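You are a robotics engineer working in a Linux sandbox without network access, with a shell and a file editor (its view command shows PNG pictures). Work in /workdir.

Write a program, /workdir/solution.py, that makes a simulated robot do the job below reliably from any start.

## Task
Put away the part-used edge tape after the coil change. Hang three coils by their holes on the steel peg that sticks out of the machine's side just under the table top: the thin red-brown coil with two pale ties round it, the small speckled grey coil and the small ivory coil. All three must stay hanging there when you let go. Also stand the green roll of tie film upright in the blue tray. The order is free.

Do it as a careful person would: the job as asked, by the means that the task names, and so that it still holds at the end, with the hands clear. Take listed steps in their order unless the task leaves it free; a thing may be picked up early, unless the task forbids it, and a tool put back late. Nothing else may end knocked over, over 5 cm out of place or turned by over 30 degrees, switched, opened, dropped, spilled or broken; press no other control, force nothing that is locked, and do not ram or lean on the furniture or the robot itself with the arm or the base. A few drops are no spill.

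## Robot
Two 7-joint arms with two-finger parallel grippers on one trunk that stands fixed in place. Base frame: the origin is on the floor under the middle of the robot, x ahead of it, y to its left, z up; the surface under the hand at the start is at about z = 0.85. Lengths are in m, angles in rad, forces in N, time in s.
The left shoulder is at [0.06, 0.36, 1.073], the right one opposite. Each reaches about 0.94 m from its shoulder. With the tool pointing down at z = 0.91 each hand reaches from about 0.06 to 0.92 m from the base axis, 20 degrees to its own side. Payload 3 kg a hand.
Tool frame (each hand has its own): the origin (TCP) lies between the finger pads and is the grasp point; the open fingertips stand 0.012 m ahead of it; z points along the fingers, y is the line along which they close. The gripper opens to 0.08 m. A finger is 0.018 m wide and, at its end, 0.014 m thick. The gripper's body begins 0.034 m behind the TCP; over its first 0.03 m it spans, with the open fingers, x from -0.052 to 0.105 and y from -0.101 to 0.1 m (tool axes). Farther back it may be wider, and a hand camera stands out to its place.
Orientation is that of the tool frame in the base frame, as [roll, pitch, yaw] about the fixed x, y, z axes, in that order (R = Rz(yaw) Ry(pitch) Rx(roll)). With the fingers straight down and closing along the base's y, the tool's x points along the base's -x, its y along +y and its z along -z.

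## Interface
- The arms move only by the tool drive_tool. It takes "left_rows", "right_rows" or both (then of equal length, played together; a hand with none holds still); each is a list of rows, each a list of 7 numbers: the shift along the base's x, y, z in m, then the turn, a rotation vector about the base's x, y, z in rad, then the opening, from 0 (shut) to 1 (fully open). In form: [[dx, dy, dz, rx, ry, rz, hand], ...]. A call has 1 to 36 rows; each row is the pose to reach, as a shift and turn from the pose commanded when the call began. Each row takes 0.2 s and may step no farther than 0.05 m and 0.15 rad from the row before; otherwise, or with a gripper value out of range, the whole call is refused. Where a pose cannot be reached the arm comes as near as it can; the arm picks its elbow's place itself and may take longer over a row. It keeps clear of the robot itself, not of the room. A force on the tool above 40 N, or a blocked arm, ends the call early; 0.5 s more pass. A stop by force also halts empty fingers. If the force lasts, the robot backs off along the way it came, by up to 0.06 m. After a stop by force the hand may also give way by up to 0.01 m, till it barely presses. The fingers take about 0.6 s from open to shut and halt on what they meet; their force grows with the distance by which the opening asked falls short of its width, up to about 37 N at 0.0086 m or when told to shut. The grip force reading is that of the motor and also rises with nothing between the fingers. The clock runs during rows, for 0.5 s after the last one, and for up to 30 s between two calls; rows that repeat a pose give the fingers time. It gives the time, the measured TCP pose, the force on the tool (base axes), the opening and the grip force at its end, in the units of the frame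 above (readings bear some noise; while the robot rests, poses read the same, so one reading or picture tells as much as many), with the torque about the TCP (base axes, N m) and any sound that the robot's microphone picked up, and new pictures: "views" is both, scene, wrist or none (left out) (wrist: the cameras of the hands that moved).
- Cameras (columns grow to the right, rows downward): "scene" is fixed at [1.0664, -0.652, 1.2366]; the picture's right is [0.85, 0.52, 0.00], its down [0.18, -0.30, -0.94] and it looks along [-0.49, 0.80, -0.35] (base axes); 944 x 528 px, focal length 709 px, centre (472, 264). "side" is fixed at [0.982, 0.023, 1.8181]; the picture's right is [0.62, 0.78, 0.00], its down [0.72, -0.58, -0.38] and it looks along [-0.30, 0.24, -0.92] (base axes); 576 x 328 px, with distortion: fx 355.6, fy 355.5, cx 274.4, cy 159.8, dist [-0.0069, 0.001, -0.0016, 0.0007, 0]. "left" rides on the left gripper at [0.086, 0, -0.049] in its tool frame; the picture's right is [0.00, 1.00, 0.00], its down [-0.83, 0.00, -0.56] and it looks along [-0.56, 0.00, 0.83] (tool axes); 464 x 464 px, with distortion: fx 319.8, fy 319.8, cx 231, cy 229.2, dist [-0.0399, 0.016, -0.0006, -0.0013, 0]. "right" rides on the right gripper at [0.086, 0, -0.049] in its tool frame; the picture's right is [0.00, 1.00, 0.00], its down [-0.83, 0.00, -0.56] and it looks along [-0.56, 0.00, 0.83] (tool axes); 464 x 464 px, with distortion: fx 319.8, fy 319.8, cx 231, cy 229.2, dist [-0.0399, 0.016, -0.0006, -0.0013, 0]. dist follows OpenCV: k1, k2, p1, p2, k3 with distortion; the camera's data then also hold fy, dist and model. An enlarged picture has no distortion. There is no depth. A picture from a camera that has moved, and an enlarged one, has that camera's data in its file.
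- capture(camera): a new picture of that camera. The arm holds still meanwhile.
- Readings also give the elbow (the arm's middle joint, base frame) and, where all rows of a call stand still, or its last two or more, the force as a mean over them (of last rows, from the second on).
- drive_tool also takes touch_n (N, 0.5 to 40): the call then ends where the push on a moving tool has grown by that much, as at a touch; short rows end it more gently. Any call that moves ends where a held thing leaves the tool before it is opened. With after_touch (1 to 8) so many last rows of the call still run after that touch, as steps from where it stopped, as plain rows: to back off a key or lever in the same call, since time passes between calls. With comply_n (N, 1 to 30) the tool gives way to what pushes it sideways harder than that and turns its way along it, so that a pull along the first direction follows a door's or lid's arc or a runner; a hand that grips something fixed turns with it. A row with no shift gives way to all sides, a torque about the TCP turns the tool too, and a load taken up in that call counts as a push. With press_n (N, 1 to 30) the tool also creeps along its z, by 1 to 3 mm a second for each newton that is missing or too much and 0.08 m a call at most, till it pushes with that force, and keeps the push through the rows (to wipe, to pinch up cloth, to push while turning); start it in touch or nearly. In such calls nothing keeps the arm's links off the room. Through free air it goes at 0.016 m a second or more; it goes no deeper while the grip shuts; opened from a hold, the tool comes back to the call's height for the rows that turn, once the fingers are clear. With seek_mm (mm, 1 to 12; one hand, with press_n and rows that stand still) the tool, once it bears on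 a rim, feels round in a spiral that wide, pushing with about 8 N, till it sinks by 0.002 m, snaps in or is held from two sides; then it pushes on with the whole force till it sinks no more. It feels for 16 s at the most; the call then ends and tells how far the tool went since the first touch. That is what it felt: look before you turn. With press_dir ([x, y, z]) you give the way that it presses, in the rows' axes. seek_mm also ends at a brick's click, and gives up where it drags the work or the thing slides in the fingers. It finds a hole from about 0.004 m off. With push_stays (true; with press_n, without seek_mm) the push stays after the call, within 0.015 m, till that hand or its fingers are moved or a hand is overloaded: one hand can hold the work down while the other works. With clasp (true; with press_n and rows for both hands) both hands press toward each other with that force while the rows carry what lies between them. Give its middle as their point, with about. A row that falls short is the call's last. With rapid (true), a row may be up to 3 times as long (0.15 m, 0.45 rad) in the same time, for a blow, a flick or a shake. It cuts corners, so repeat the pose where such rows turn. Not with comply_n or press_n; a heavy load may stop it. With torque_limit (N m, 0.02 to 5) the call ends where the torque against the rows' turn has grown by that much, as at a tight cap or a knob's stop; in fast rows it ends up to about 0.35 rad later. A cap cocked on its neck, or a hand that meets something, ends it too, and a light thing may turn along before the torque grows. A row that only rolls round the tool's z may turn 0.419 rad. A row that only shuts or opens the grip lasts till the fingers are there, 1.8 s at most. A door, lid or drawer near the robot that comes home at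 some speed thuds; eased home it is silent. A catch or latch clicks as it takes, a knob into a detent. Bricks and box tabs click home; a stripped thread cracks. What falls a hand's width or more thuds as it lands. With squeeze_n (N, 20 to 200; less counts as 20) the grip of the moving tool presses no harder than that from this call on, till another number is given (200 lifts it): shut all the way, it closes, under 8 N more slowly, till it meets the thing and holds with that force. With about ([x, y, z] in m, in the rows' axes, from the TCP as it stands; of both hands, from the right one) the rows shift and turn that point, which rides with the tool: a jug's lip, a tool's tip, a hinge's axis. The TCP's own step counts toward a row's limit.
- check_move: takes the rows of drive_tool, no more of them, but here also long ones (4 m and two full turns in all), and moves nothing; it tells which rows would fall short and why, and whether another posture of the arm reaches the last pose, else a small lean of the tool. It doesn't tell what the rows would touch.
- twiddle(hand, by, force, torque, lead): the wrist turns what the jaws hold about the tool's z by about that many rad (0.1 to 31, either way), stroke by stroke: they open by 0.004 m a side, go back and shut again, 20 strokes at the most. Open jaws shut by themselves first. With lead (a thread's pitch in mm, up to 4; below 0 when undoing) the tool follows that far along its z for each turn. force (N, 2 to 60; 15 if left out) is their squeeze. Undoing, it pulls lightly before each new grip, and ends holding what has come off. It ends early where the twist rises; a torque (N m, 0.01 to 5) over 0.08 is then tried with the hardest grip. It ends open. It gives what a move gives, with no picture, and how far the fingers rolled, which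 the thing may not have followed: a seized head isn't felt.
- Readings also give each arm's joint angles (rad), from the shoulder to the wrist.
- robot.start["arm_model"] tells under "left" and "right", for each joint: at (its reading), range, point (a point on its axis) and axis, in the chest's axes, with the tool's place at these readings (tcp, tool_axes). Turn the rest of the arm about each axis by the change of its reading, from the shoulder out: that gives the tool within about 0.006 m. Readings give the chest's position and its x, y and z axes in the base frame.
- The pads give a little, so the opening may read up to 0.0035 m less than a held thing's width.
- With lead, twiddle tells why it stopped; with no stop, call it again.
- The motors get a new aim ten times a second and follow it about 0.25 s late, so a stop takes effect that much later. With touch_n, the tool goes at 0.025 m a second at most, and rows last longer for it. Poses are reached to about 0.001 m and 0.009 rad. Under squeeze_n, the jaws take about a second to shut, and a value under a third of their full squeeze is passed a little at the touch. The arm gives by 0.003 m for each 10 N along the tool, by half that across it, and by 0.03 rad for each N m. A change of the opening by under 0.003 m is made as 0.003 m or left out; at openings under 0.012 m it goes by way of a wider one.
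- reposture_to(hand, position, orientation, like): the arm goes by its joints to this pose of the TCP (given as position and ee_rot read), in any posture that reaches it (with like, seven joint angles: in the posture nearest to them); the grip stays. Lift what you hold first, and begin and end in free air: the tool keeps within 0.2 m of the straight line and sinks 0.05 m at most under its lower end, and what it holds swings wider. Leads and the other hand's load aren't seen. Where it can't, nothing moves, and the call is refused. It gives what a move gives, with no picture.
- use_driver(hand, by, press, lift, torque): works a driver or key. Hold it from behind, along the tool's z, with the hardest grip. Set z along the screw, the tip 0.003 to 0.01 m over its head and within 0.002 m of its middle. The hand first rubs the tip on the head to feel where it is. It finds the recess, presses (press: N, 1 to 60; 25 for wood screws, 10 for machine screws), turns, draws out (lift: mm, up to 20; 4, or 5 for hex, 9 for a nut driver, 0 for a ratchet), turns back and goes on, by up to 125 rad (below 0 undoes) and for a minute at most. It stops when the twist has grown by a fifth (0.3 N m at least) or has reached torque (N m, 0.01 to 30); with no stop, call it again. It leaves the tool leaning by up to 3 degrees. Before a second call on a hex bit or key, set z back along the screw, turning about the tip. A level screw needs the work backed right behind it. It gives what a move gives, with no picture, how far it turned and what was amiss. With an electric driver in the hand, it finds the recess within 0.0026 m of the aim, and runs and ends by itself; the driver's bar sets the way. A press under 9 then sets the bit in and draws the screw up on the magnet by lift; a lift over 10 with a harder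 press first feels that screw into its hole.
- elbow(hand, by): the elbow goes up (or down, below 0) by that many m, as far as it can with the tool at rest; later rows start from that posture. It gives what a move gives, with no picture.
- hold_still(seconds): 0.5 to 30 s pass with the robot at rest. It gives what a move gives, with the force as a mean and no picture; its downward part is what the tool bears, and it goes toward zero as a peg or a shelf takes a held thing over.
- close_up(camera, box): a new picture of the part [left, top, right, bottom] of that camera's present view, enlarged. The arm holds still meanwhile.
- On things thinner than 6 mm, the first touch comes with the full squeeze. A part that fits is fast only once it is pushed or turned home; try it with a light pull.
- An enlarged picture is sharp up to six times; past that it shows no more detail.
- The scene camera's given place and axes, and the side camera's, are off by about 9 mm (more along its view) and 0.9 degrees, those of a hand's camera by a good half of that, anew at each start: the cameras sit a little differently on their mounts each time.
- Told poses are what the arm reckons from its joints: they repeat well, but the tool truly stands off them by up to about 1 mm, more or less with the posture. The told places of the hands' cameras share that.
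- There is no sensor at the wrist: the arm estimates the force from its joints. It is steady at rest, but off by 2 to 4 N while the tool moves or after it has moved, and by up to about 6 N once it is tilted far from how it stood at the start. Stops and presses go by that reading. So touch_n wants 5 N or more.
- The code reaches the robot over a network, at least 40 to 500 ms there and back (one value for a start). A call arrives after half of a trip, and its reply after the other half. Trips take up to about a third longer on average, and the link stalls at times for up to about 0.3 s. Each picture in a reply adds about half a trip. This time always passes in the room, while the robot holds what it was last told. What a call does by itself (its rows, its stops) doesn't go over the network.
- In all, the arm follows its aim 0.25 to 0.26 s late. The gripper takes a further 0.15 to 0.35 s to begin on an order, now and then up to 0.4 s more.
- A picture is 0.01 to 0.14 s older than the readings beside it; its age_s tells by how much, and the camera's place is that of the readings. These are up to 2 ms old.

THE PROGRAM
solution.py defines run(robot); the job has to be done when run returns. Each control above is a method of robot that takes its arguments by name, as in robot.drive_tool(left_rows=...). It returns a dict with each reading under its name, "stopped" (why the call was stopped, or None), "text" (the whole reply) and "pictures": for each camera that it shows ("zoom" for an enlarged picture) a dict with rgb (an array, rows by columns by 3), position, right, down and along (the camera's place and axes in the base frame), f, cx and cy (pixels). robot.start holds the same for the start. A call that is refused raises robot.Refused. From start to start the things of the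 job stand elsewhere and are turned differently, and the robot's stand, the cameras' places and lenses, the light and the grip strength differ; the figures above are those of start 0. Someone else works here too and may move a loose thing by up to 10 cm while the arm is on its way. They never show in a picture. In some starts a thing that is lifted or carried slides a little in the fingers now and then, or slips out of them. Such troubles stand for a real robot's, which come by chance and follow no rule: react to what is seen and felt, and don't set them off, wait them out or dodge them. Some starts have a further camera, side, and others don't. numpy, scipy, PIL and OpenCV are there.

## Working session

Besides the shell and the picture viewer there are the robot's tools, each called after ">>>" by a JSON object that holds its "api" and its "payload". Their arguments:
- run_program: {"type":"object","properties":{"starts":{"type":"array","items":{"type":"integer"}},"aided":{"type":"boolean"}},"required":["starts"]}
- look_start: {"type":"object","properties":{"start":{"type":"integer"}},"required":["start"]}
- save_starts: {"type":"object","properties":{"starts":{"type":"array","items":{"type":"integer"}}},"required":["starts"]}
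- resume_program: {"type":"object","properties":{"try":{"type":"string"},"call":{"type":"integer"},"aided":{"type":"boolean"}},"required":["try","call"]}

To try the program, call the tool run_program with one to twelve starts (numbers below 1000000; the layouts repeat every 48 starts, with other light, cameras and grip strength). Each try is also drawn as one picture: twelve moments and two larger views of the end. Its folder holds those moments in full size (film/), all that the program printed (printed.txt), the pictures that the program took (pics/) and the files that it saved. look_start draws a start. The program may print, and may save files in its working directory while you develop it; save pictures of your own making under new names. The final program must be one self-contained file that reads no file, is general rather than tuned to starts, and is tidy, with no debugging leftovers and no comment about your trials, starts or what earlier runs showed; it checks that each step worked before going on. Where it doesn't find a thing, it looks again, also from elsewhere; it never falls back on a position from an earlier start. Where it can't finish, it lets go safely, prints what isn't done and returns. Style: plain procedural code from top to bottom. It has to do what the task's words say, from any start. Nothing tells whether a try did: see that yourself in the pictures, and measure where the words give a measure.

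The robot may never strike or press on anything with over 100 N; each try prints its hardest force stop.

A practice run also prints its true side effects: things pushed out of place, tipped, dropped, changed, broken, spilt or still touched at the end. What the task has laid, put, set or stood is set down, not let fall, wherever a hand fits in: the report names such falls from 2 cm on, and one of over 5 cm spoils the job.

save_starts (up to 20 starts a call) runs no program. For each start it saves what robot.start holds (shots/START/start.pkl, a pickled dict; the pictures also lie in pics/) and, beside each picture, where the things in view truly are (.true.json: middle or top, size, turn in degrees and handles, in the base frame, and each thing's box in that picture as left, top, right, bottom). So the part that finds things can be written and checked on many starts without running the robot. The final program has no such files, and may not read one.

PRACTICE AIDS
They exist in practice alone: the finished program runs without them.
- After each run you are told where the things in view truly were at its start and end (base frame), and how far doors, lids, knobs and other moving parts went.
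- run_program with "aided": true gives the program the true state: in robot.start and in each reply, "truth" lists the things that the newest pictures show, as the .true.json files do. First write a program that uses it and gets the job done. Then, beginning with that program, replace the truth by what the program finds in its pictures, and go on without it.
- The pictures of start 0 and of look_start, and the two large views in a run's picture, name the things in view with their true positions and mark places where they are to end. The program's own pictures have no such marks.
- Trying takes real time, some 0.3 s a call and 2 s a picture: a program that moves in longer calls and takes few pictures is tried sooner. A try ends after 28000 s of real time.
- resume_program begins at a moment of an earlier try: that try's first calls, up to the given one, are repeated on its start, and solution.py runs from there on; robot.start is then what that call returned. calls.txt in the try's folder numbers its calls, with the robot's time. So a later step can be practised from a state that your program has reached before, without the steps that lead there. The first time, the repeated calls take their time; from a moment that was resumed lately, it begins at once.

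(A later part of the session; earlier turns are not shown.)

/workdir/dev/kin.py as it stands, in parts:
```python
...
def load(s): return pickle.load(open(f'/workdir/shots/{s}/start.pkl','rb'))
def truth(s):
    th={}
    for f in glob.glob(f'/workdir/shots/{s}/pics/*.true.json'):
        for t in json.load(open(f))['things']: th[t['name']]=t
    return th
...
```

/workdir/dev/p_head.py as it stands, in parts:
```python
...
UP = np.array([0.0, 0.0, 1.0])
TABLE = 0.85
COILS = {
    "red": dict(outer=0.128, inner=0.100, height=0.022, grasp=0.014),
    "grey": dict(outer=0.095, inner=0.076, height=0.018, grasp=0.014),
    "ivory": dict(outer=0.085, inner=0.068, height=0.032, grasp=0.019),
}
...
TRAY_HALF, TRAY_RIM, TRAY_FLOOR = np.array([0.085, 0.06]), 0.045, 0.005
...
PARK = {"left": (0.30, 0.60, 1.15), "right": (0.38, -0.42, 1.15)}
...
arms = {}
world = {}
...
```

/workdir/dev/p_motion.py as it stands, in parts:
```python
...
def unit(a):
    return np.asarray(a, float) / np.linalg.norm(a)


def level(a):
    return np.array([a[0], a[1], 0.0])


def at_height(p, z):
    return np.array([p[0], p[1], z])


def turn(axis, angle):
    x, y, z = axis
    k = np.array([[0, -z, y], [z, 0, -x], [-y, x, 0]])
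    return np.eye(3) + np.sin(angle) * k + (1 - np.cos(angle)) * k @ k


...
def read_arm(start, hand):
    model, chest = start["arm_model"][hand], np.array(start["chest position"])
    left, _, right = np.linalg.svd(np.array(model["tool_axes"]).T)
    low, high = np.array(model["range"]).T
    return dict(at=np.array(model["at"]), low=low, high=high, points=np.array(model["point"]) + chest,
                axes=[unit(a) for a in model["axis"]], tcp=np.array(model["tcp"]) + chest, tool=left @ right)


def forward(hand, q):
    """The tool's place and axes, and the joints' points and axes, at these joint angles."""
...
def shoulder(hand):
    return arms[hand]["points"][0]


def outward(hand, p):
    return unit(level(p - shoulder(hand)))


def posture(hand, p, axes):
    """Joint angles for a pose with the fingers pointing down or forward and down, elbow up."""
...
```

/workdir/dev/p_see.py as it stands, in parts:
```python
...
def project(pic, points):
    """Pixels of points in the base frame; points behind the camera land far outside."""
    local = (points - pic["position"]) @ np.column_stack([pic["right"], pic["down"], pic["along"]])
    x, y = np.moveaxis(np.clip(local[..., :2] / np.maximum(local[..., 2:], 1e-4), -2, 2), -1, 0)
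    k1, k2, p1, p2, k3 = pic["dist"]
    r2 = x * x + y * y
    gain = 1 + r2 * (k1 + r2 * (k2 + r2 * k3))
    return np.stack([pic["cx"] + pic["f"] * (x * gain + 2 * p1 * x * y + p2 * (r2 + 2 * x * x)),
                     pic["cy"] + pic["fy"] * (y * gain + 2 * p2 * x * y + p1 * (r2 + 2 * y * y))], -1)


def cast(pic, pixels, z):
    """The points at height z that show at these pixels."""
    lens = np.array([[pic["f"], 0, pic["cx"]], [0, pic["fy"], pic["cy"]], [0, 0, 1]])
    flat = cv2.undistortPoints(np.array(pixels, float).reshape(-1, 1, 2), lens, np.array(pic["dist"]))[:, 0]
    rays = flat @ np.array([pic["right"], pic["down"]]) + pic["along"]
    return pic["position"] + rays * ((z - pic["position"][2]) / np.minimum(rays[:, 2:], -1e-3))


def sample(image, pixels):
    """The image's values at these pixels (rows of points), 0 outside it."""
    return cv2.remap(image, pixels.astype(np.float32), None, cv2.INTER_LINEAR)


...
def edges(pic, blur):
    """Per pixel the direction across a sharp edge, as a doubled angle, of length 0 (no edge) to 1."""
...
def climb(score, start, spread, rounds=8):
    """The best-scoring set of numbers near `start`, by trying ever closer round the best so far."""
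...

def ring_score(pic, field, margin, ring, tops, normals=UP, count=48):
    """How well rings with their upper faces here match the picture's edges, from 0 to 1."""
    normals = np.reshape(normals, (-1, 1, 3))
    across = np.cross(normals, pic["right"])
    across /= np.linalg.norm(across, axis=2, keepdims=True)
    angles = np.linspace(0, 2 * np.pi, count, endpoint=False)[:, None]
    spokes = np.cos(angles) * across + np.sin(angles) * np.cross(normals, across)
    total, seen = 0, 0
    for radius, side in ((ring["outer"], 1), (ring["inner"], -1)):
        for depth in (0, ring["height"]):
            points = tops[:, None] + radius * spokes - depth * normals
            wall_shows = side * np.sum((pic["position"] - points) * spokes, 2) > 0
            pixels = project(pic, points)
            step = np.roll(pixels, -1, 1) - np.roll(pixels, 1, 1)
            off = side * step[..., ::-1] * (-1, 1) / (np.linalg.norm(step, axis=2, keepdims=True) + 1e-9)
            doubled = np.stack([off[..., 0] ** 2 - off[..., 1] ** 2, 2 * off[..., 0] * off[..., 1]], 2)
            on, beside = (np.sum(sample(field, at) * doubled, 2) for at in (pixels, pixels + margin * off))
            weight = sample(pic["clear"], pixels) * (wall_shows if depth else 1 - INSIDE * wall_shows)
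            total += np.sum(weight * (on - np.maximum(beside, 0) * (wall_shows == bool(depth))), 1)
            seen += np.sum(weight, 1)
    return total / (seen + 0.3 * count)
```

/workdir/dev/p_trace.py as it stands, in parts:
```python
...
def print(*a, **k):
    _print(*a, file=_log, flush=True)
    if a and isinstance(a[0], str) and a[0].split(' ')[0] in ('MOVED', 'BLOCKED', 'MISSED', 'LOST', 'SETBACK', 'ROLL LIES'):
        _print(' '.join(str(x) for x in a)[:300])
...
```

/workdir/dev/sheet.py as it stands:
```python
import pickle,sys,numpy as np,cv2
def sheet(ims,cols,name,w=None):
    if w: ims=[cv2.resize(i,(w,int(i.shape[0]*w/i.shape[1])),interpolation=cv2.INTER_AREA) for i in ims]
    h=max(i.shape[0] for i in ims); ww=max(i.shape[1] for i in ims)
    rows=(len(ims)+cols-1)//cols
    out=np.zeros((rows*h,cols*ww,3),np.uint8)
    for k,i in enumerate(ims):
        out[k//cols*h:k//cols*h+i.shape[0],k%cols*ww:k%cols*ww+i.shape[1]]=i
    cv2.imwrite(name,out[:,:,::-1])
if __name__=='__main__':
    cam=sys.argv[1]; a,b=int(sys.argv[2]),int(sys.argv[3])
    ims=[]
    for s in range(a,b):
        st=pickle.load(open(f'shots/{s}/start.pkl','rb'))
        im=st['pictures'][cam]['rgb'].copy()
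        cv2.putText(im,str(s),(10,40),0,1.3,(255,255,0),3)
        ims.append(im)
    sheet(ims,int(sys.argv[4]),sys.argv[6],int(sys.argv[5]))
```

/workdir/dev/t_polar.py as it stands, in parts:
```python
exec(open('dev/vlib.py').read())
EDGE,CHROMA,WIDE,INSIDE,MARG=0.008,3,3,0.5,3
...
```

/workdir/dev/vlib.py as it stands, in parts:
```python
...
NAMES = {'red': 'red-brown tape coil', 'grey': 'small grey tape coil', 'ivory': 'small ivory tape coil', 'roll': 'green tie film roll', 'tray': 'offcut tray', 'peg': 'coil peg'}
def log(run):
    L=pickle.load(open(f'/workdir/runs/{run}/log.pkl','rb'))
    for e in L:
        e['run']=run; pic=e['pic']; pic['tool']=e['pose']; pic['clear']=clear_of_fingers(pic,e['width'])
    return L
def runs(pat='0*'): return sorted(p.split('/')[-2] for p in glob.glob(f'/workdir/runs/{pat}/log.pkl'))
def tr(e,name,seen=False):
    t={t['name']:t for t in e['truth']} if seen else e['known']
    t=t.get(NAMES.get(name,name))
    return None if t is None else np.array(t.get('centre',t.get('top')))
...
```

View /workdir/viz/a.png

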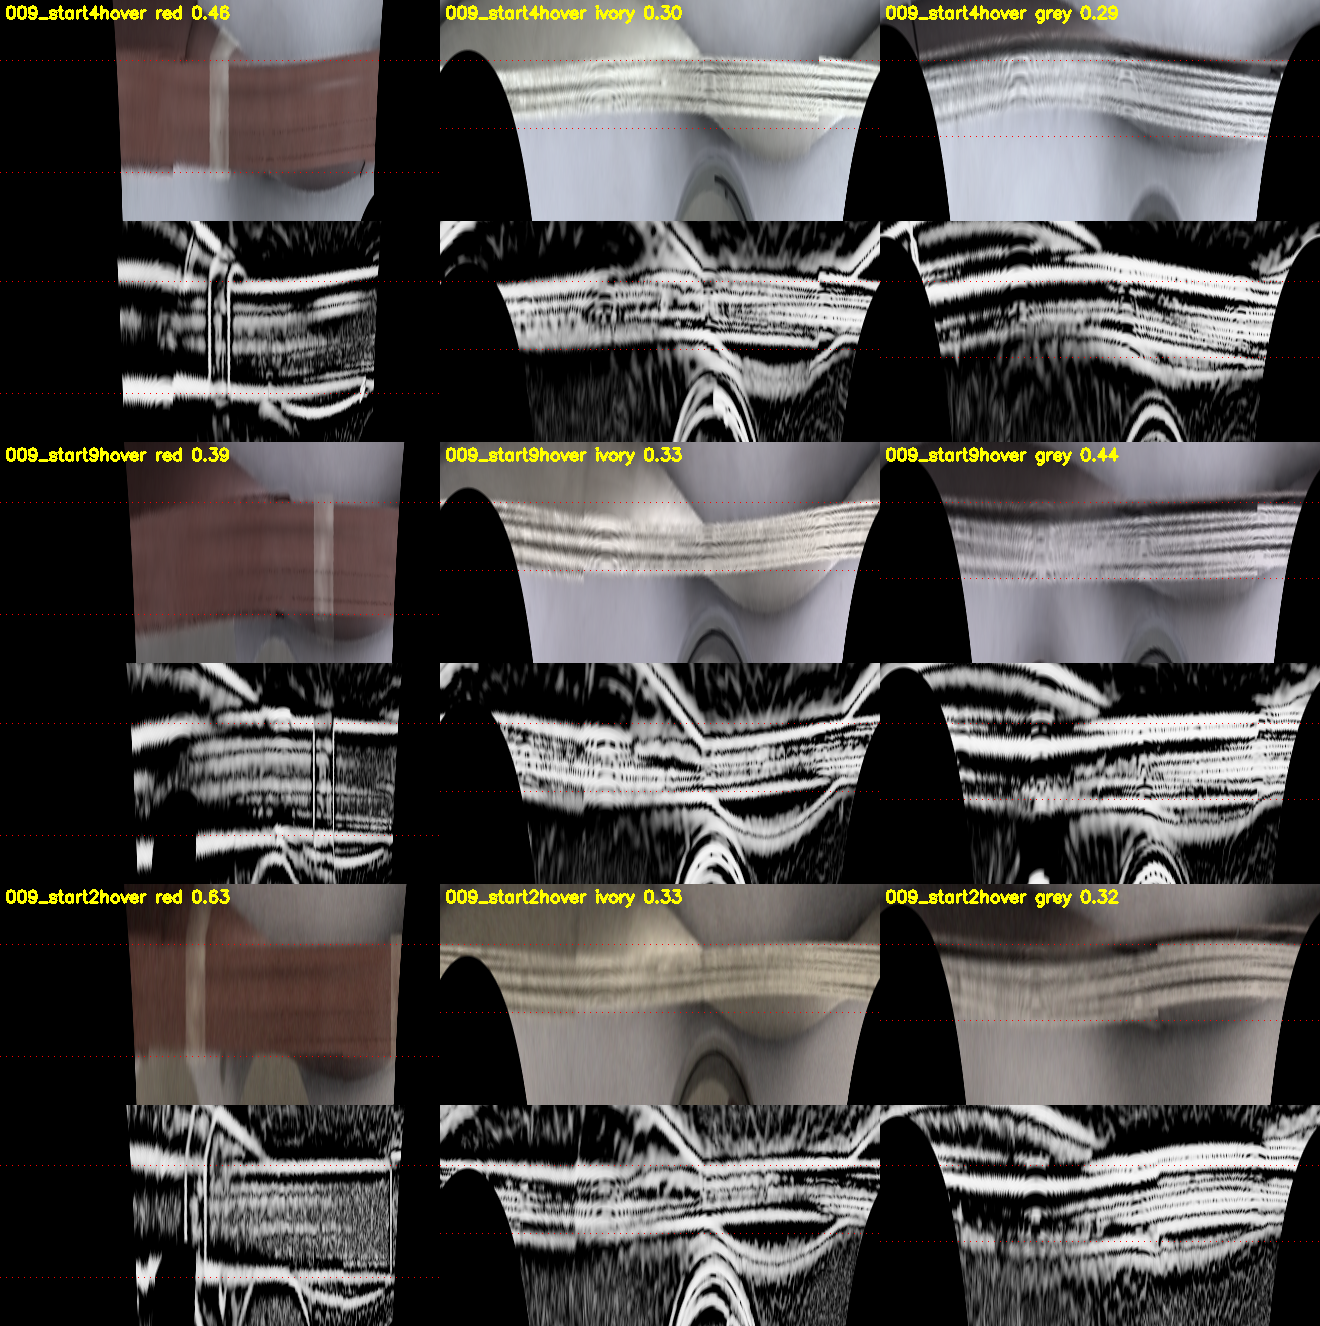

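```bash
cd /workdir && python - <<'EOF'
s=open('dev/p_see.py').read()
s=s.replace("def ring_score(pic, field, margin, ring, tops, normals=UP, count=48):","def ring_score(pic, field, margin, ring, tops, normals=UP, shapes=(0, 0, 0), count=48):")
s=s.replace("    total, seen = 0, 0\n","    bulge = (np.reshape(shapes, (-1, 3)) @ np.hstack([angles ** 0, np.cos(2 * angles), np.sin(2 * angles)]).T)[..., None]\n    total, seen = 0, 0\n")
s=s.replace("tops[:, None] + radius * spokes","tops[:, None] + (radius + bulge) * spokes")
open('dev/p_see.py','w').write(s)
EOF
cat > dev/t_ring.py <<'EOF'
exec(open('dev/vlib.py').read())
EDGE,CHROMA,WIDE,INSIDE,MARG,SPREAD,OVAL,BL=[float(x) for x in sys.argv[1:9]]
LOOK={'red':dict(outer=.1275,inner=.0995,height=.022),'grey':dict(outer=.0935,inner=.0745,height=.018),'ivory':dict(outer=.084,inner=.069,height=.032)}
def fit(pic,k,top):
    px=pic['f']/((pic['position'][2]-top[2])/0.83)
    blur=max(1.0,BL*px); F=edges(pic,blur)
    sp=max(1.0,SPREAD*px); G=cv2.GaussianBlur(F,(0,0),sp)
    best,sc=climb(lambda t:ring_score(pic,G,MARG*sp,k,top+np.c_[t,0*t[:,0]],count=32),[0,0],0.02,6)
    if OVAL:
        best,sc=climb(lambda t:ring_score(pic,F,3*blur,k,top+np.c_[t[:,:2],0*t[:,0]],UP,t[:,2:])-OVAL*np.sum(t[:,2:]**2,1)*1e6,np.r_[best,0,0,0],0.004,6)
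    return top+np.r_[best[:2],0],sc
res=[]
for run in runs()[3::2]:
    for e in log(run):
        tag=e['tag'].split()[0]
        if tag not in('survey','hover','low') or 'roll' in e['tag']: continue
        pic=e['pic']
        for n,k in LOOK.items():
            if tag!='survey' and n not in e['tag']: continue
            C=tr(e,n,True)
            if C is None or C[2]<0.8: continue
            top=at_height(C,TABLE+k['height'])
            a=np.linspace(0,2*np.pi,40); c=np.c_[np.cos(a),np.sin(a),0*a]
            vis=sample(pic['clear'],project(pic,top+k['outer']*c)[None]).mean()
            if vis<(0.7 if tag=='survey' else 0.15): continue
            got,sc=fit(pic,k,top)
            other=0
            if n!='red':
                kk=LOOK['grey' if n=='ivory' else 'ivory']
                other=fit(pic,kk,at_height(top,TABLE+kk['height']))[1]
            res.append(dict(run=run,hand=e['hand'],tag=tag,n=n,pic=pic,top=top,got=got,sc=sc,other=other))
def mounted(pic,m):
    A=np.column_stack([pic['right'],pic['down'],pic['along']]); B=A@Rotation.from_rotvec(m[3:]).as_matrix()
    return dict(pic,position=pic['position']+A@m[:3],right=B[:,0],down=B[:,1],along=B[:,2])
for key in {(r['run'],r['hand']) for r in res}:
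    g=[r for r in res if (r['run'],r['hand'])==key]
    def f(m): return np.array([(cast(mounted(r['pic'],m),project(r['pic'],r['got']),r['top'][2])[0]-r['top'])[:2] for r in g])
    m=optimize.least_squares(lambda m:np.r_[f(m).ravel()/0.0015,m[:3]/0.003,m[3:]/0.006],np.zeros(6),loss='soft_l1').x
    for r,x in zip(g,f(m)): r['err']=1000*np.r_[x,0]@r['pic']['tool'][1]
for tag in ('survey','hover','low'):
  for n in LOOK:
    v=[r for r in res if r['tag']==tag and r['n']==n]
    err=np.array([x['err'][:2] for x in v]); sc=np.array([x['sc'] for x in v]); o=np.array([x['other'] for x in v])
    print('%-7s%-6s n=%2d'%(tag,n,len(v)),'rms',np.sqrt((err**2).mean(0)).round(1),'max',np.abs(err).max(0).round(1),'score min %.2f med %.2f'%(sc.min(),np.median(sc)),'min lead %.2f'%((sc-o).min()))
EOF
(python dev/t_ring.py 0.008 3 3 0.5 3 0.002 0 0.001 > viz/o1 & python dev/t_ring.py 0.008 3 3 0.5 3 0.002 0.003 0.001 > viz/o2; wait; cat viz/o1; echo; cat viz/o2)
```

```text
survey red    n=11 rms [0.6 1.8] max [1.2 5.7] score min 0.31 med 0.50 min lead 0.31
survey grey   n=12 rms [0.6 0.6] max [1.1 1.1] score min 0.33 med 0.40 min lead 0.08
survey ivory  n= 7 rms [0.8 0.7] max [1.5 1.4] score min 0.30 med 0.34 min lead 0.11
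hover  red    n= 9 rms [0.8 0.7] max [1.3 1.2] score min 0.26 med 0.33 min lead 0.26
hover  grey   n= 7 rms [1.1 1.6] max [2.4 2.9] score min 0.31 med 0.38 min lead 0.04
hover  ivory  n=14 rms [2.  2.9] max [4.2 6.4] score min 0.25 med 0.33 min lead 0.04
low    red    n= 9 rms [2.1 1.4] max [5.8 2.6] score min 0.22 med 0.27 min lead 0.22
low    grey   n= 6 rms [0.8 1.5] max [1.7 2.5] score min 0.32 med 0.37 min lead 0.03
low    ivory  n=13 rms [0.8 0.9] max [1.8 2. ] score min 0.30 med 0.31 min lead 0.05

survey red    n=11 rms [0.9 1.3] max [1.6 3.5] score min 0.63 med 0.68 min lead 0.63
survey grey   n=12 rms [0.7 0.9] max [1.4 1.8] score min 0.43 med 0.52 min lead 0.10
survey ivory  n= 7 rms [0.7 0.7] max [1.  1.2] score min 0.42 med 0.47 min lead 0.12
hover  red    n= 9 rms [1.2 1.3] max [2.2 2.2] score min 0.55 med 0.60 min lead 0.55
hover  grey   n= 7 rms [2.  1.9] max [3.4 2.7] score min 0.46 med 0.48 min lead 0.08
hover  ivory  n=14 rms [0.9 1.8] max [2.5 4.2] score min 0.27 med 0.36 min lead 0.02
low    red    n= 9 rms [2.5 2.1] max [5.  3.1] score min 0.32 med 0.45 min lead 0.32
low    grey   n= 6 rms [0.9 1.3] max [1.4 2.5] score min 0.40 med 0.45 min lead -0.06
low    ivory  n=13 rms [1.3 1.6] max [3.6 3.7] score min 0.37 med 0.38 min lead 0.04
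```

```bash
cd /workdir && cat > dev/t_col.py <<'EOF'
exec(open('dev/vlib.py').read())
EDGE,CHROMA,WIDE,INSIDE,MARG,SPREAD,BL=0.008,3,3,0.5,3,0.002,0.001
LOOK={'red':dict(outer=.1275,inner=.0995,height=.022),'grey':dict(outer=.0935,inner=.0745,height=.018),'ivory':dict(outer=.084,inner=.069,height=.032)}
a=np.linspace(0,2*np.pi,48); c=np.c_[np.cos(a),np.sin(a),0*a]
def colour(pic,pts):
    px=project(pic,pts)[None]; ok=sample(pic['clear'],px)[0]>0.9
    return np.median(np.log(sample(pic['rgb'],px)[0][ok]+10.),0)
res={}
for run in runs():
    for e in log(run):
        tag=e['tag'].split()[0]
        if tag not in('survey','hover','low') or 'roll' in e['tag']: continue
        pic=e['pic']
        for n,k in LOOK.items():
            if tag!='survey' and n not in e['tag']: continue
            C=tr(e,n,True)
            if C is None or C[2]<0.8: continue
            top=at_height(C,TABLE+k['height'])
            vis=sample(pic['clear'],project(pic,top+k['outer']*c)[None]).mean()
            if vis<(0.6 if tag=='survey' else 0.15): continue
            px=pic['f']/((pic['position'][2]-top[2])/0.83)
            blur=max(1.0,BL*px); F=edges(pic,blur); sp=max(1.0,SPREAD*px); G=cv2.GaussianBlur(F,(0,0),sp)
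            best,sc=climb(lambda t:ring_score(pic,G,MARG*sp,k,top+np.c_[t,0*t[:,0]],count=32),[0,0],0.02,6)
            top=top+np.r_[best,0]
            face=colour(pic,top+(k['outer']+k['inner'])/2*c); hole=colour(pic,at_height(top,TABLE)+0.6*k['inner']*c)
            inner=colour(pic,top+(k['inner']+0.001)*c)
            d=face-hole
            res.setdefault((tag,n),[]).append([d[0]-d[1],d[1]-d[2],d[0]-d[2],d.mean(),(inner-face).mean()])
for key,v in sorted(res.items()):
    v=np.array(v); print('%-7s%-6s'%key,' '.join('%s %.2f..%.2f'%(n,v[:,i].min(),v[:,i].max()) for i,n in enumerate(['r-g','g-b','r-b','lum','rim'])))
EOF
python dev/t_col.py
```

```text
hover  grey   r-g -0.00..0.03 g-b 0.02..0.05 r-b 0.03..0.07 lum -0.14..0.09 rim -1.24..-0.16
hover  ivory  r-g -0.01..0.04 g-b 0.04..0.10 r-b 0.04..0.13 lum 0.06..0.44 rim -0.28..0.15
hover  red    r-g 0.26..0.31 g-b 0.04..0.12 r-b 0.32..0.43 lum -0.73..0.18 rim -0.10..0.06
low    grey   r-g -0.02..0.05 g-b 0.02..0.06 r-b 0.00..0.10 lum -0.61..0.07 rim -1.54..-0.68
low    ivory  r-g -0.01..0.04 g-b -0.01..0.11 r-b -0.01..0.14 lum -0.02..0.34 rim -0.36..0.28
low    red    r-g 0.25..0.33 g-b 0.02..0.12 r-b 0.31..0.43 lum -0.84..0.16 rim -0.10..0.16
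survey grey   r-g -0.00..0.02 g-b 0.03..0.05 r-b 0.03..0.06 lum -0.06..0.05 rim -0.88..-0.42
survey ivory  r-g -0.01..0.01 g-b 0.02..0.09 r-b 0.01..0.10 lum 0.13..0.38 rim -0.18..0.00
survey red    r-g 0.13..0.26 g-b 0.03..0.10 r-b 0.16..0.34 lum -0.61..-0.34 rim -0.12..0.08
```

```bash
cd /workdir && cat > dev/t_held.py <<'EOF'
exec(open('dev/vlib.py').read())
EDGE,CHROMA,WIDE,INSIDE=0.008,3,3,0.0
SP=float(sys.argv[1]); PR=float(sys.argv[2])
LOOK={'red':dict(outer=.1275,inner=.0995,height=.022),'grey':dict(outer=.0935,inner=.0745,height=.018),'ivory':dict(outer=.084,inner=.069,height=.032)}
rows={}
for run in runs():
    for e in log(run):
        if not e['tag'].startswith('pre'): continue
        n=e['tag'].split()[1]; k=LOOK[n]; pic=e['pic']; p,R=e['pose']
        mid=(k['outer']+k['inner'])/2
        F=edges(pic,3.0); G=cv2.GaussianBlur(F,(0,0),SP)
        def place(t):
            rot=Rotation.from_rotvec(np.c_[0*t[:,0],t[:,2]/mid,t[:,0]/mid]).as_matrix()
            top=np.einsum('nij,j->ni',rot,[0,-mid,COILS[n]['grasp']-k['height']])+np.c_[0*t[:,0],t[:,3],t[:,1]]
            return p+top@R.T,-rot[:,:,2]@R.T
        def sc(t):
            tops,nr=place(t)
            return ring_score(pic,G,3*SP,k,tops,nr,count=120)-PR*np.sum((t/[.01,.01,.02,.004])**2,1)
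        b,s=climb(sc,[0,0,0,0],np.array([.015,.012,.04,.006]))
        tops,nr=place(b[None]); c=R.T@(tops[0]-k['height']/2*nr[0]-p)
        T=e['known'][NAMES[n]]; ct=R.T@(np.array(T['centre'])-p)
        tilt=np.degrees(np.arccos(nr[0,2]))
        rows.setdefault(n,[]).append((1000*(c[0]-ct[0]),1000*(c[2]-ct[2]),(180-tilt)-T['tilt'],s,1000*ct[0],1000*ct[2],T['tilt']))
for n,v in rows.items():
    v=np.array(v); print(n,'err x,z,tilt mean',v[:,:3].mean(0).round(1),'sd',v[:,:3].std(0).round(1),'true sd',v[:,4:].std(0).round(1),'score',v[:,3].min().round(2),np.median(v[:,3]).round(2))
print(np.array(rows['red']).round(1))
EOF
python dev/t_held.py 5 0.005
```

```text
red err x,z,tilt mean [-0.7  1.5 14. ] sd [3.5 3.4 9.4] true sd [7.6 2.9 4.9] score 0.15 0.22
grey err x,z,tilt mean [-6.6 -0.6 15.4] sd [9.4 6.1 9.3] true sd [4.1 3.1 0.6] score 0.2 0.26
ivory err x,z,tilt mean [-1.3  0.6  8.7] sd [4.9 3.9 2.3] true sd [3.2 0.8 1. ] score 0.22 0.24
[[ -3.8   2.4  18.5   0.2 -11.4   2.9  80. ]
 [ -4.6   2.5   9.5   0.2   3.    3.1  85. ]
 [ -0.3   1.6   7.1   0.2  -2.    3.3  85. ]
 [ -2.   -0.2  11.    0.2   7.5  12.1  84. ]
 [ -2.5   4.4  18.    0.2   8.9   4.3  85. ]
 [ -1.7  -1.1  46.8   0.2  -4.3   5.9  66. ]
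 [  3.   -4.1  10.1   0.2   9.3  11.5  85. ]
 [ -3.   -1.9   9.8   0.2   5.8   4.9  85. ]
 [ -0.5   3.3  15.6   0.2  -6.4   3.8  82. ]
 [  2.3   7.    8.7   0.2   3.4   3.7  86. ]
 [ -5.4   5.8   9.3   0.2   0.7   3.6  85. ]
 [ -4.    6.6   6.8   0.2   8.    2.3  87. ]
 [  6.   -2.2  14.    0.2 -11.6   3.1  81. ]
 [  5.6  -2.2  11.1   0.2  -9.5   3.7  84. ]
 [  1.    0.4  13.7   0.2 -10.    3.4  83. ]]
```

```bash
cd /workdir && cat > dev/p_plan.py <<'EOF'


# ---------------------------------------------------------------- choosing grips

def hand_points(gap):
    """Points on the hand's outline, in the tool frame; the first eight are the fingertips."""
    fingers = [(x, side * (gap / 2 + y), z) for y, z in ((0, 0.012), (0.014, 0.012), (0.02, -0.012), (0.026, -0.034))
               for x in (-0.009, 0.009) for side in (-1, 1)]
    body = [(side * x, y, z) for x, z in ((0.018, -0.034), (0.029, -0.04), (0.03, -0.07), (0.03, -0.1))
            for y in np.linspace(-0.101, 0.101, 11) for side in (-1, 1)]
    camera = list(product((-0.052, 0.065, 0.105), (-0.022, 0.022), (-0.036, -0.08)))
    wrist = [(0.055 * np.cos(a), 0.055 * np.sin(a), z) for a in np.arange(8) * np.pi / 4 for z in (-0.12, -0.165, -0.21)]
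    return np.array(fingers + body + camera + wrist)


def room(points, apart_from):
    """How far points are from the nearest thing on the table, one thing left out."""
    height = points[..., 2] - TABLE
    gaps = np.full(height.shape, 1.0)
    for name, shape in SHAPES.items():
        if name in places and name != apart_from:
            out = np.linalg.norm(points[..., :2] - places[name][:2], axis=-1)
            beside = np.maximum(out - shape["outer"], shape.get("inner", -1) - out)
            gaps = np.minimum(gaps, np.maximum(beside, height - shape["height"]))
    if "tray" in places:
        local = (points - places["tray"]) @ turn(UP, world["tray yaw"])
        beside = np.abs(np.max(np.abs(local[..., :2]) - TRAY_HALF + 0.002, axis=-1)) - 0.002
        gaps = np.minimum(gaps, np.maximum(beside, height - TRAY_RIM))
    return gaps


def grip_poses(centre, grips):
    """The tool's poses for grips on a thing. A grip is a row: the heading; the lean of the line of closing;
    the tilt of the fingers toward the heading; the TCP ahead of, left of and above the thing's centre."""
    grips = np.reshape(grips, (-1, 6))
    frames = Rotation.from_euler("ZX", grips[:, :2])
    axes = (frames * Rotation.from_euler("Y", -grips[:, 2:3])).as_matrix() * (1, -1, -1)
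    return centre + Rotation.from_euler("Z", grips[:, :1]).apply(grips[:, 3:]), axes


def spare_reach(hand, p, axes):
    """How much farther the arm could stretch at these poses."""
    to_wrist = p - 0.2104 * axes[:, :, 2] - shoulder(hand)
    along = np.sum(to_wrist * axes[:, :, 2], 1)
    return 0.7187 - np.hypot(along, np.sqrt(np.sum(to_wrist ** 2, 1) - along ** 2) - 0.088)


def hand_room(name, p, axes, gap):
    """The room round the hand at these poses and on its way in to them; below 0 where it would hit the table."""
    points = p[:, None] + np.einsum("nij,kj->nki", axes, hand_points(gap))
    way_in = stand_off(p, axes) - p
    gaps = np.min([room(points + s * way_in[:, None], name).min(1) for s in (0, 0.33, 0.66, 1)], 0)
    low = (points[:, :8, 2].min(1) < TABLE + 0.0015) | (points[:, 8:, 2].min(1) < TABLE + 0.008)
    return np.where(low, -1, gaps)


def stand_off(p, axes):
    return p - 0.05 * axes[..., 2] + 0.02 * UP


def arm_room(hand, q):
    points = forward(hand, q)[2]
    spine = np.vstack([np.linspace(points[3], points[5], 12), np.linspace(points[5], points[6], 3)])
    return min(room(spine, "roll").min(), spine[:, 2].min() - TABLE) - 0.062
EOF
cat > dev/t_plan.py <<'EOF'
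import os; os.environ['PARTS']='p_head p_motion p_plan'
exec(open('dev/vlib.py').read())
from itertools import product
import kin
st=kin.load(0)
for h in PARK: arms[h]=read_arm(st,h)
print(arms['left']['points'],arms['left']['low'],arms['left']['high'],arms['left']['at'],arms['left']['tcp'])
SHAPES=dict(COILS,jar=dict(outer=.043,height=.108),lid=dict(outer=.037,height=.131),cup=dict(outer=.039,height=.08))
places={}
u=unit([1,1,0]); v=np.cross(UP,u)
def setup(s):
    th=kin.truth(s); P=np.array(th['coil peg']['top'])
    places.clear(); places['jar']=places['lid']=P+.693*u+.31*v; places['cup']=P+.783*u+.27*v
    places['tray']=np.array(th['offcut tray']['top']); world['tray yaw']=np.radians(th['offcut tray']['yaw'])
    return P,np.array(th['green tie film roll']['centre'])
setup(13)
for p,b,yaw in (((.927,.432,.960),35,0.083),((.925,.431,.961),35,.083),((.919,.441,.965),45,-.117)):
    pp,ax=grip_poses(np.array(p),[yaw,0,np.radians(b),0,0,0]); print('contact model',room(pp+hand_points(.08)@ax[0].T,'roll').min())
def plan(c,leans):
    out=outward('left',c); y0=np.arctan2(out[1],out[0])
    G=np.array([(y0+y,l,t,a,0,h) for y,l,t,a,h in product(np.arange(-16,16)*np.pi/16,leans,np.radians([0,15,25,35,45,55,65,75]),(0,-.008,-.015),(.014,.021,.027))])
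    p,ax=grip_poses(c,G); ok=spare_reach('left',p,ax)>0.001
    G,p,ax=G[ok],p[ok],ax[ok]
    if not len(G): return None
    r=hand_room('roll',p,ax,.08)
    cost=-np.minimum(r,.02)+.004*G[:,2]+.025*np.abs(G[:,1])+.6*np.abs(G[:,3])+.3*np.abs(G[:,5]-.021)
    n=0
    for i in np.argsort(cost)[:300]:
        q=posture('left',p[i],ax[i]); n+=1
        if q is not None and arm_room('left',q)>0.005: return r[i],np.degrees(G[i,0]-y0),np.degrees(G[i,1]),np.degrees(G[i,2]),G[i,3],G[i,5],arm_room('left',q),n
if __name__=='__main__':
  for s in (13,32,19,3,1,11,35,21,26,17,5,7,29,27):
    P,c=setup(s); t=time.time()
    print(s,'%.3f'%np.linalg.norm(level(c-shoulder('left'))),[None if x is None else np.array(x).round(3) for x in (plan(c,[0]),plan(c,[0,.15,-.15,.3,-.3]))],'%.1fs'%(time.time()-t))
EOF
python dev/t_plan.py
```

```text
[[ 0.06   0.36   1.073]
 [ 0.06   0.36   1.073]
 [-0.109  0.37   1.34 ]
 [-0.04   0.361  1.384]
 [ 0.35   0.32   1.37 ]
 [ 0.35   0.32   1.37 ]
 [ 0.438  0.312  1.263]] [-2.862 -1.728 -2.862  0.105 -2.862 -0.576 -3.648] [2.862 1.728 2.862 3.037 2.862 3.124 2.077] [ 0.057 -0.567  0.057  2.384  0.032  1.325  0.098] [0.438 0.312 1.163]
contact model -0.004867634882620653
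contact model -0.003867634882620652
contact model -0.008109180441776661
13 0.904 [array([-0.01 , 45.   ,  0.   , 65.   ,  0.   ,  0.021,  0.009,  7.   ]), array([-0.01 , 45.   ,  0.   , 65.   ,  0.   ,  0.021,  0.009, 45.   ])] 0.4s
32 0.916 [array([ 0.023, 33.75 ,  0.   , 55.   ,  0.   ,  0.021,  0.022,  1.   ]), array([ 0.023, 33.75 ,  0.   , 55.   ,  0.   ,  0.021,  0.022,  1.   ])] 0.2s
19 0.872 [array([ 0.024, 22.5  ,  0.   , 25.   ,  0.   ,  0.021,  0.031,  2.   ]), array([ 0.026, 33.75 ,  0.   , 25.   ,  0.   ,  0.021,  0.043,  1.   ])] 0.3s
3 0.871 [array([ 0.018, 56.25 ,  0.   , 45.   , -0.015,  0.021,  0.039,  1.   ]), array([ 0.018, 56.25 ,  0.   , 45.   , -0.015,  0.021,  0.039,  1.   ])] 0.3s
1 0.870 [array([ 0.02 , 56.25 ,  0.   , 65.   ,  0.   ,  0.027,  0.023,  1.   ]), array([ 0.02 , 56.25 ,  0.   , 65.   ,  0.   ,  0.027,  0.023,  1.   ])] 0.3s
11 0.861 [array([ 0.014, 56.25 ,  0.   , 55.   ,  0.   ,  0.021,  0.038,  1.   ]), array([ 0.019, 67.5  , -8.594, 45.   ,  0.   ,  0.021,  0.052,  1.   ])] 0.4s
35 0.825 [array([ 0.02 , 67.5  ,  0.   , 65.   ,  0.   ,  0.021,  0.032,  1.   ]), array([  0.026, -78.75 ,   8.594,   0.   ,   0.   ,   0.021,   0.009,   1.   ])] 0.5s
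21 0.871 [array([ 0.025, 56.25 ,  0.   , 45.   ,  0.   ,  0.021,  0.053,  1.   ]), array([ 0.025, 56.25 ,  0.   , 45.   ,  0.   ,  0.021,  0.053,  1.   ])] 0.3s
26 0.871 [array([ 0.02 , 56.25 ,  0.   , 45.   ,  0.   ,  0.021,  0.021,  1.   ]), array([ 0.02 , 56.25 ,  0.   , 45.   ,  0.   ,  0.021,  0.021,  1.   ])] 0.3s
17 0.919 [array([ 0.108,  0.   ,  0.   , 45.   ,  0.   ,  0.021,  0.034,  1.   ]), array([ 0.106, 11.25 ,  0.   , 45.   ,  0.   ,  0.021,  0.038,  1.   ])] 0.1s
5 0.784 [array([   0.02 , -135.   ,    0.   ,    0.   ,    0.   ,    0.021,    0.007,    1.   ]), array([   0.02 , -135.   ,    0.   ,    0.   ,    0.   ,    0.021,    0.007,    1.   ])] 0.7s
7 0.822 [array([  0.02 , -11.25 ,   0.   ,  25.   ,   0.   ,   0.021,   0.037,   1.   ]), array([  0.02 , -11.25 ,   0.   ,  25.   ,   0.   ,   0.021,   0.037,   1.   ])] 0.5s
29 0.794 [array([  0.018, -45.   ,   0.   ,  25.   ,   0.   ,   0.021,   0.032,   1.   ]), array([  0.018, -45.   ,   0.   ,  25.   ,   0.   ,   0.021,   0.032,   1.   ])] 0.6s
27 0.780 [array([ 0.023, 78.75 ,  0.   , 25.   ,  0.   ,  0.021,  0.041,  2.   ]), array([ 0.023, 78.75 ,  0.   , 25.   ,  0.   ,  0.021,  0.041,  2.   ])] 0.7s
```

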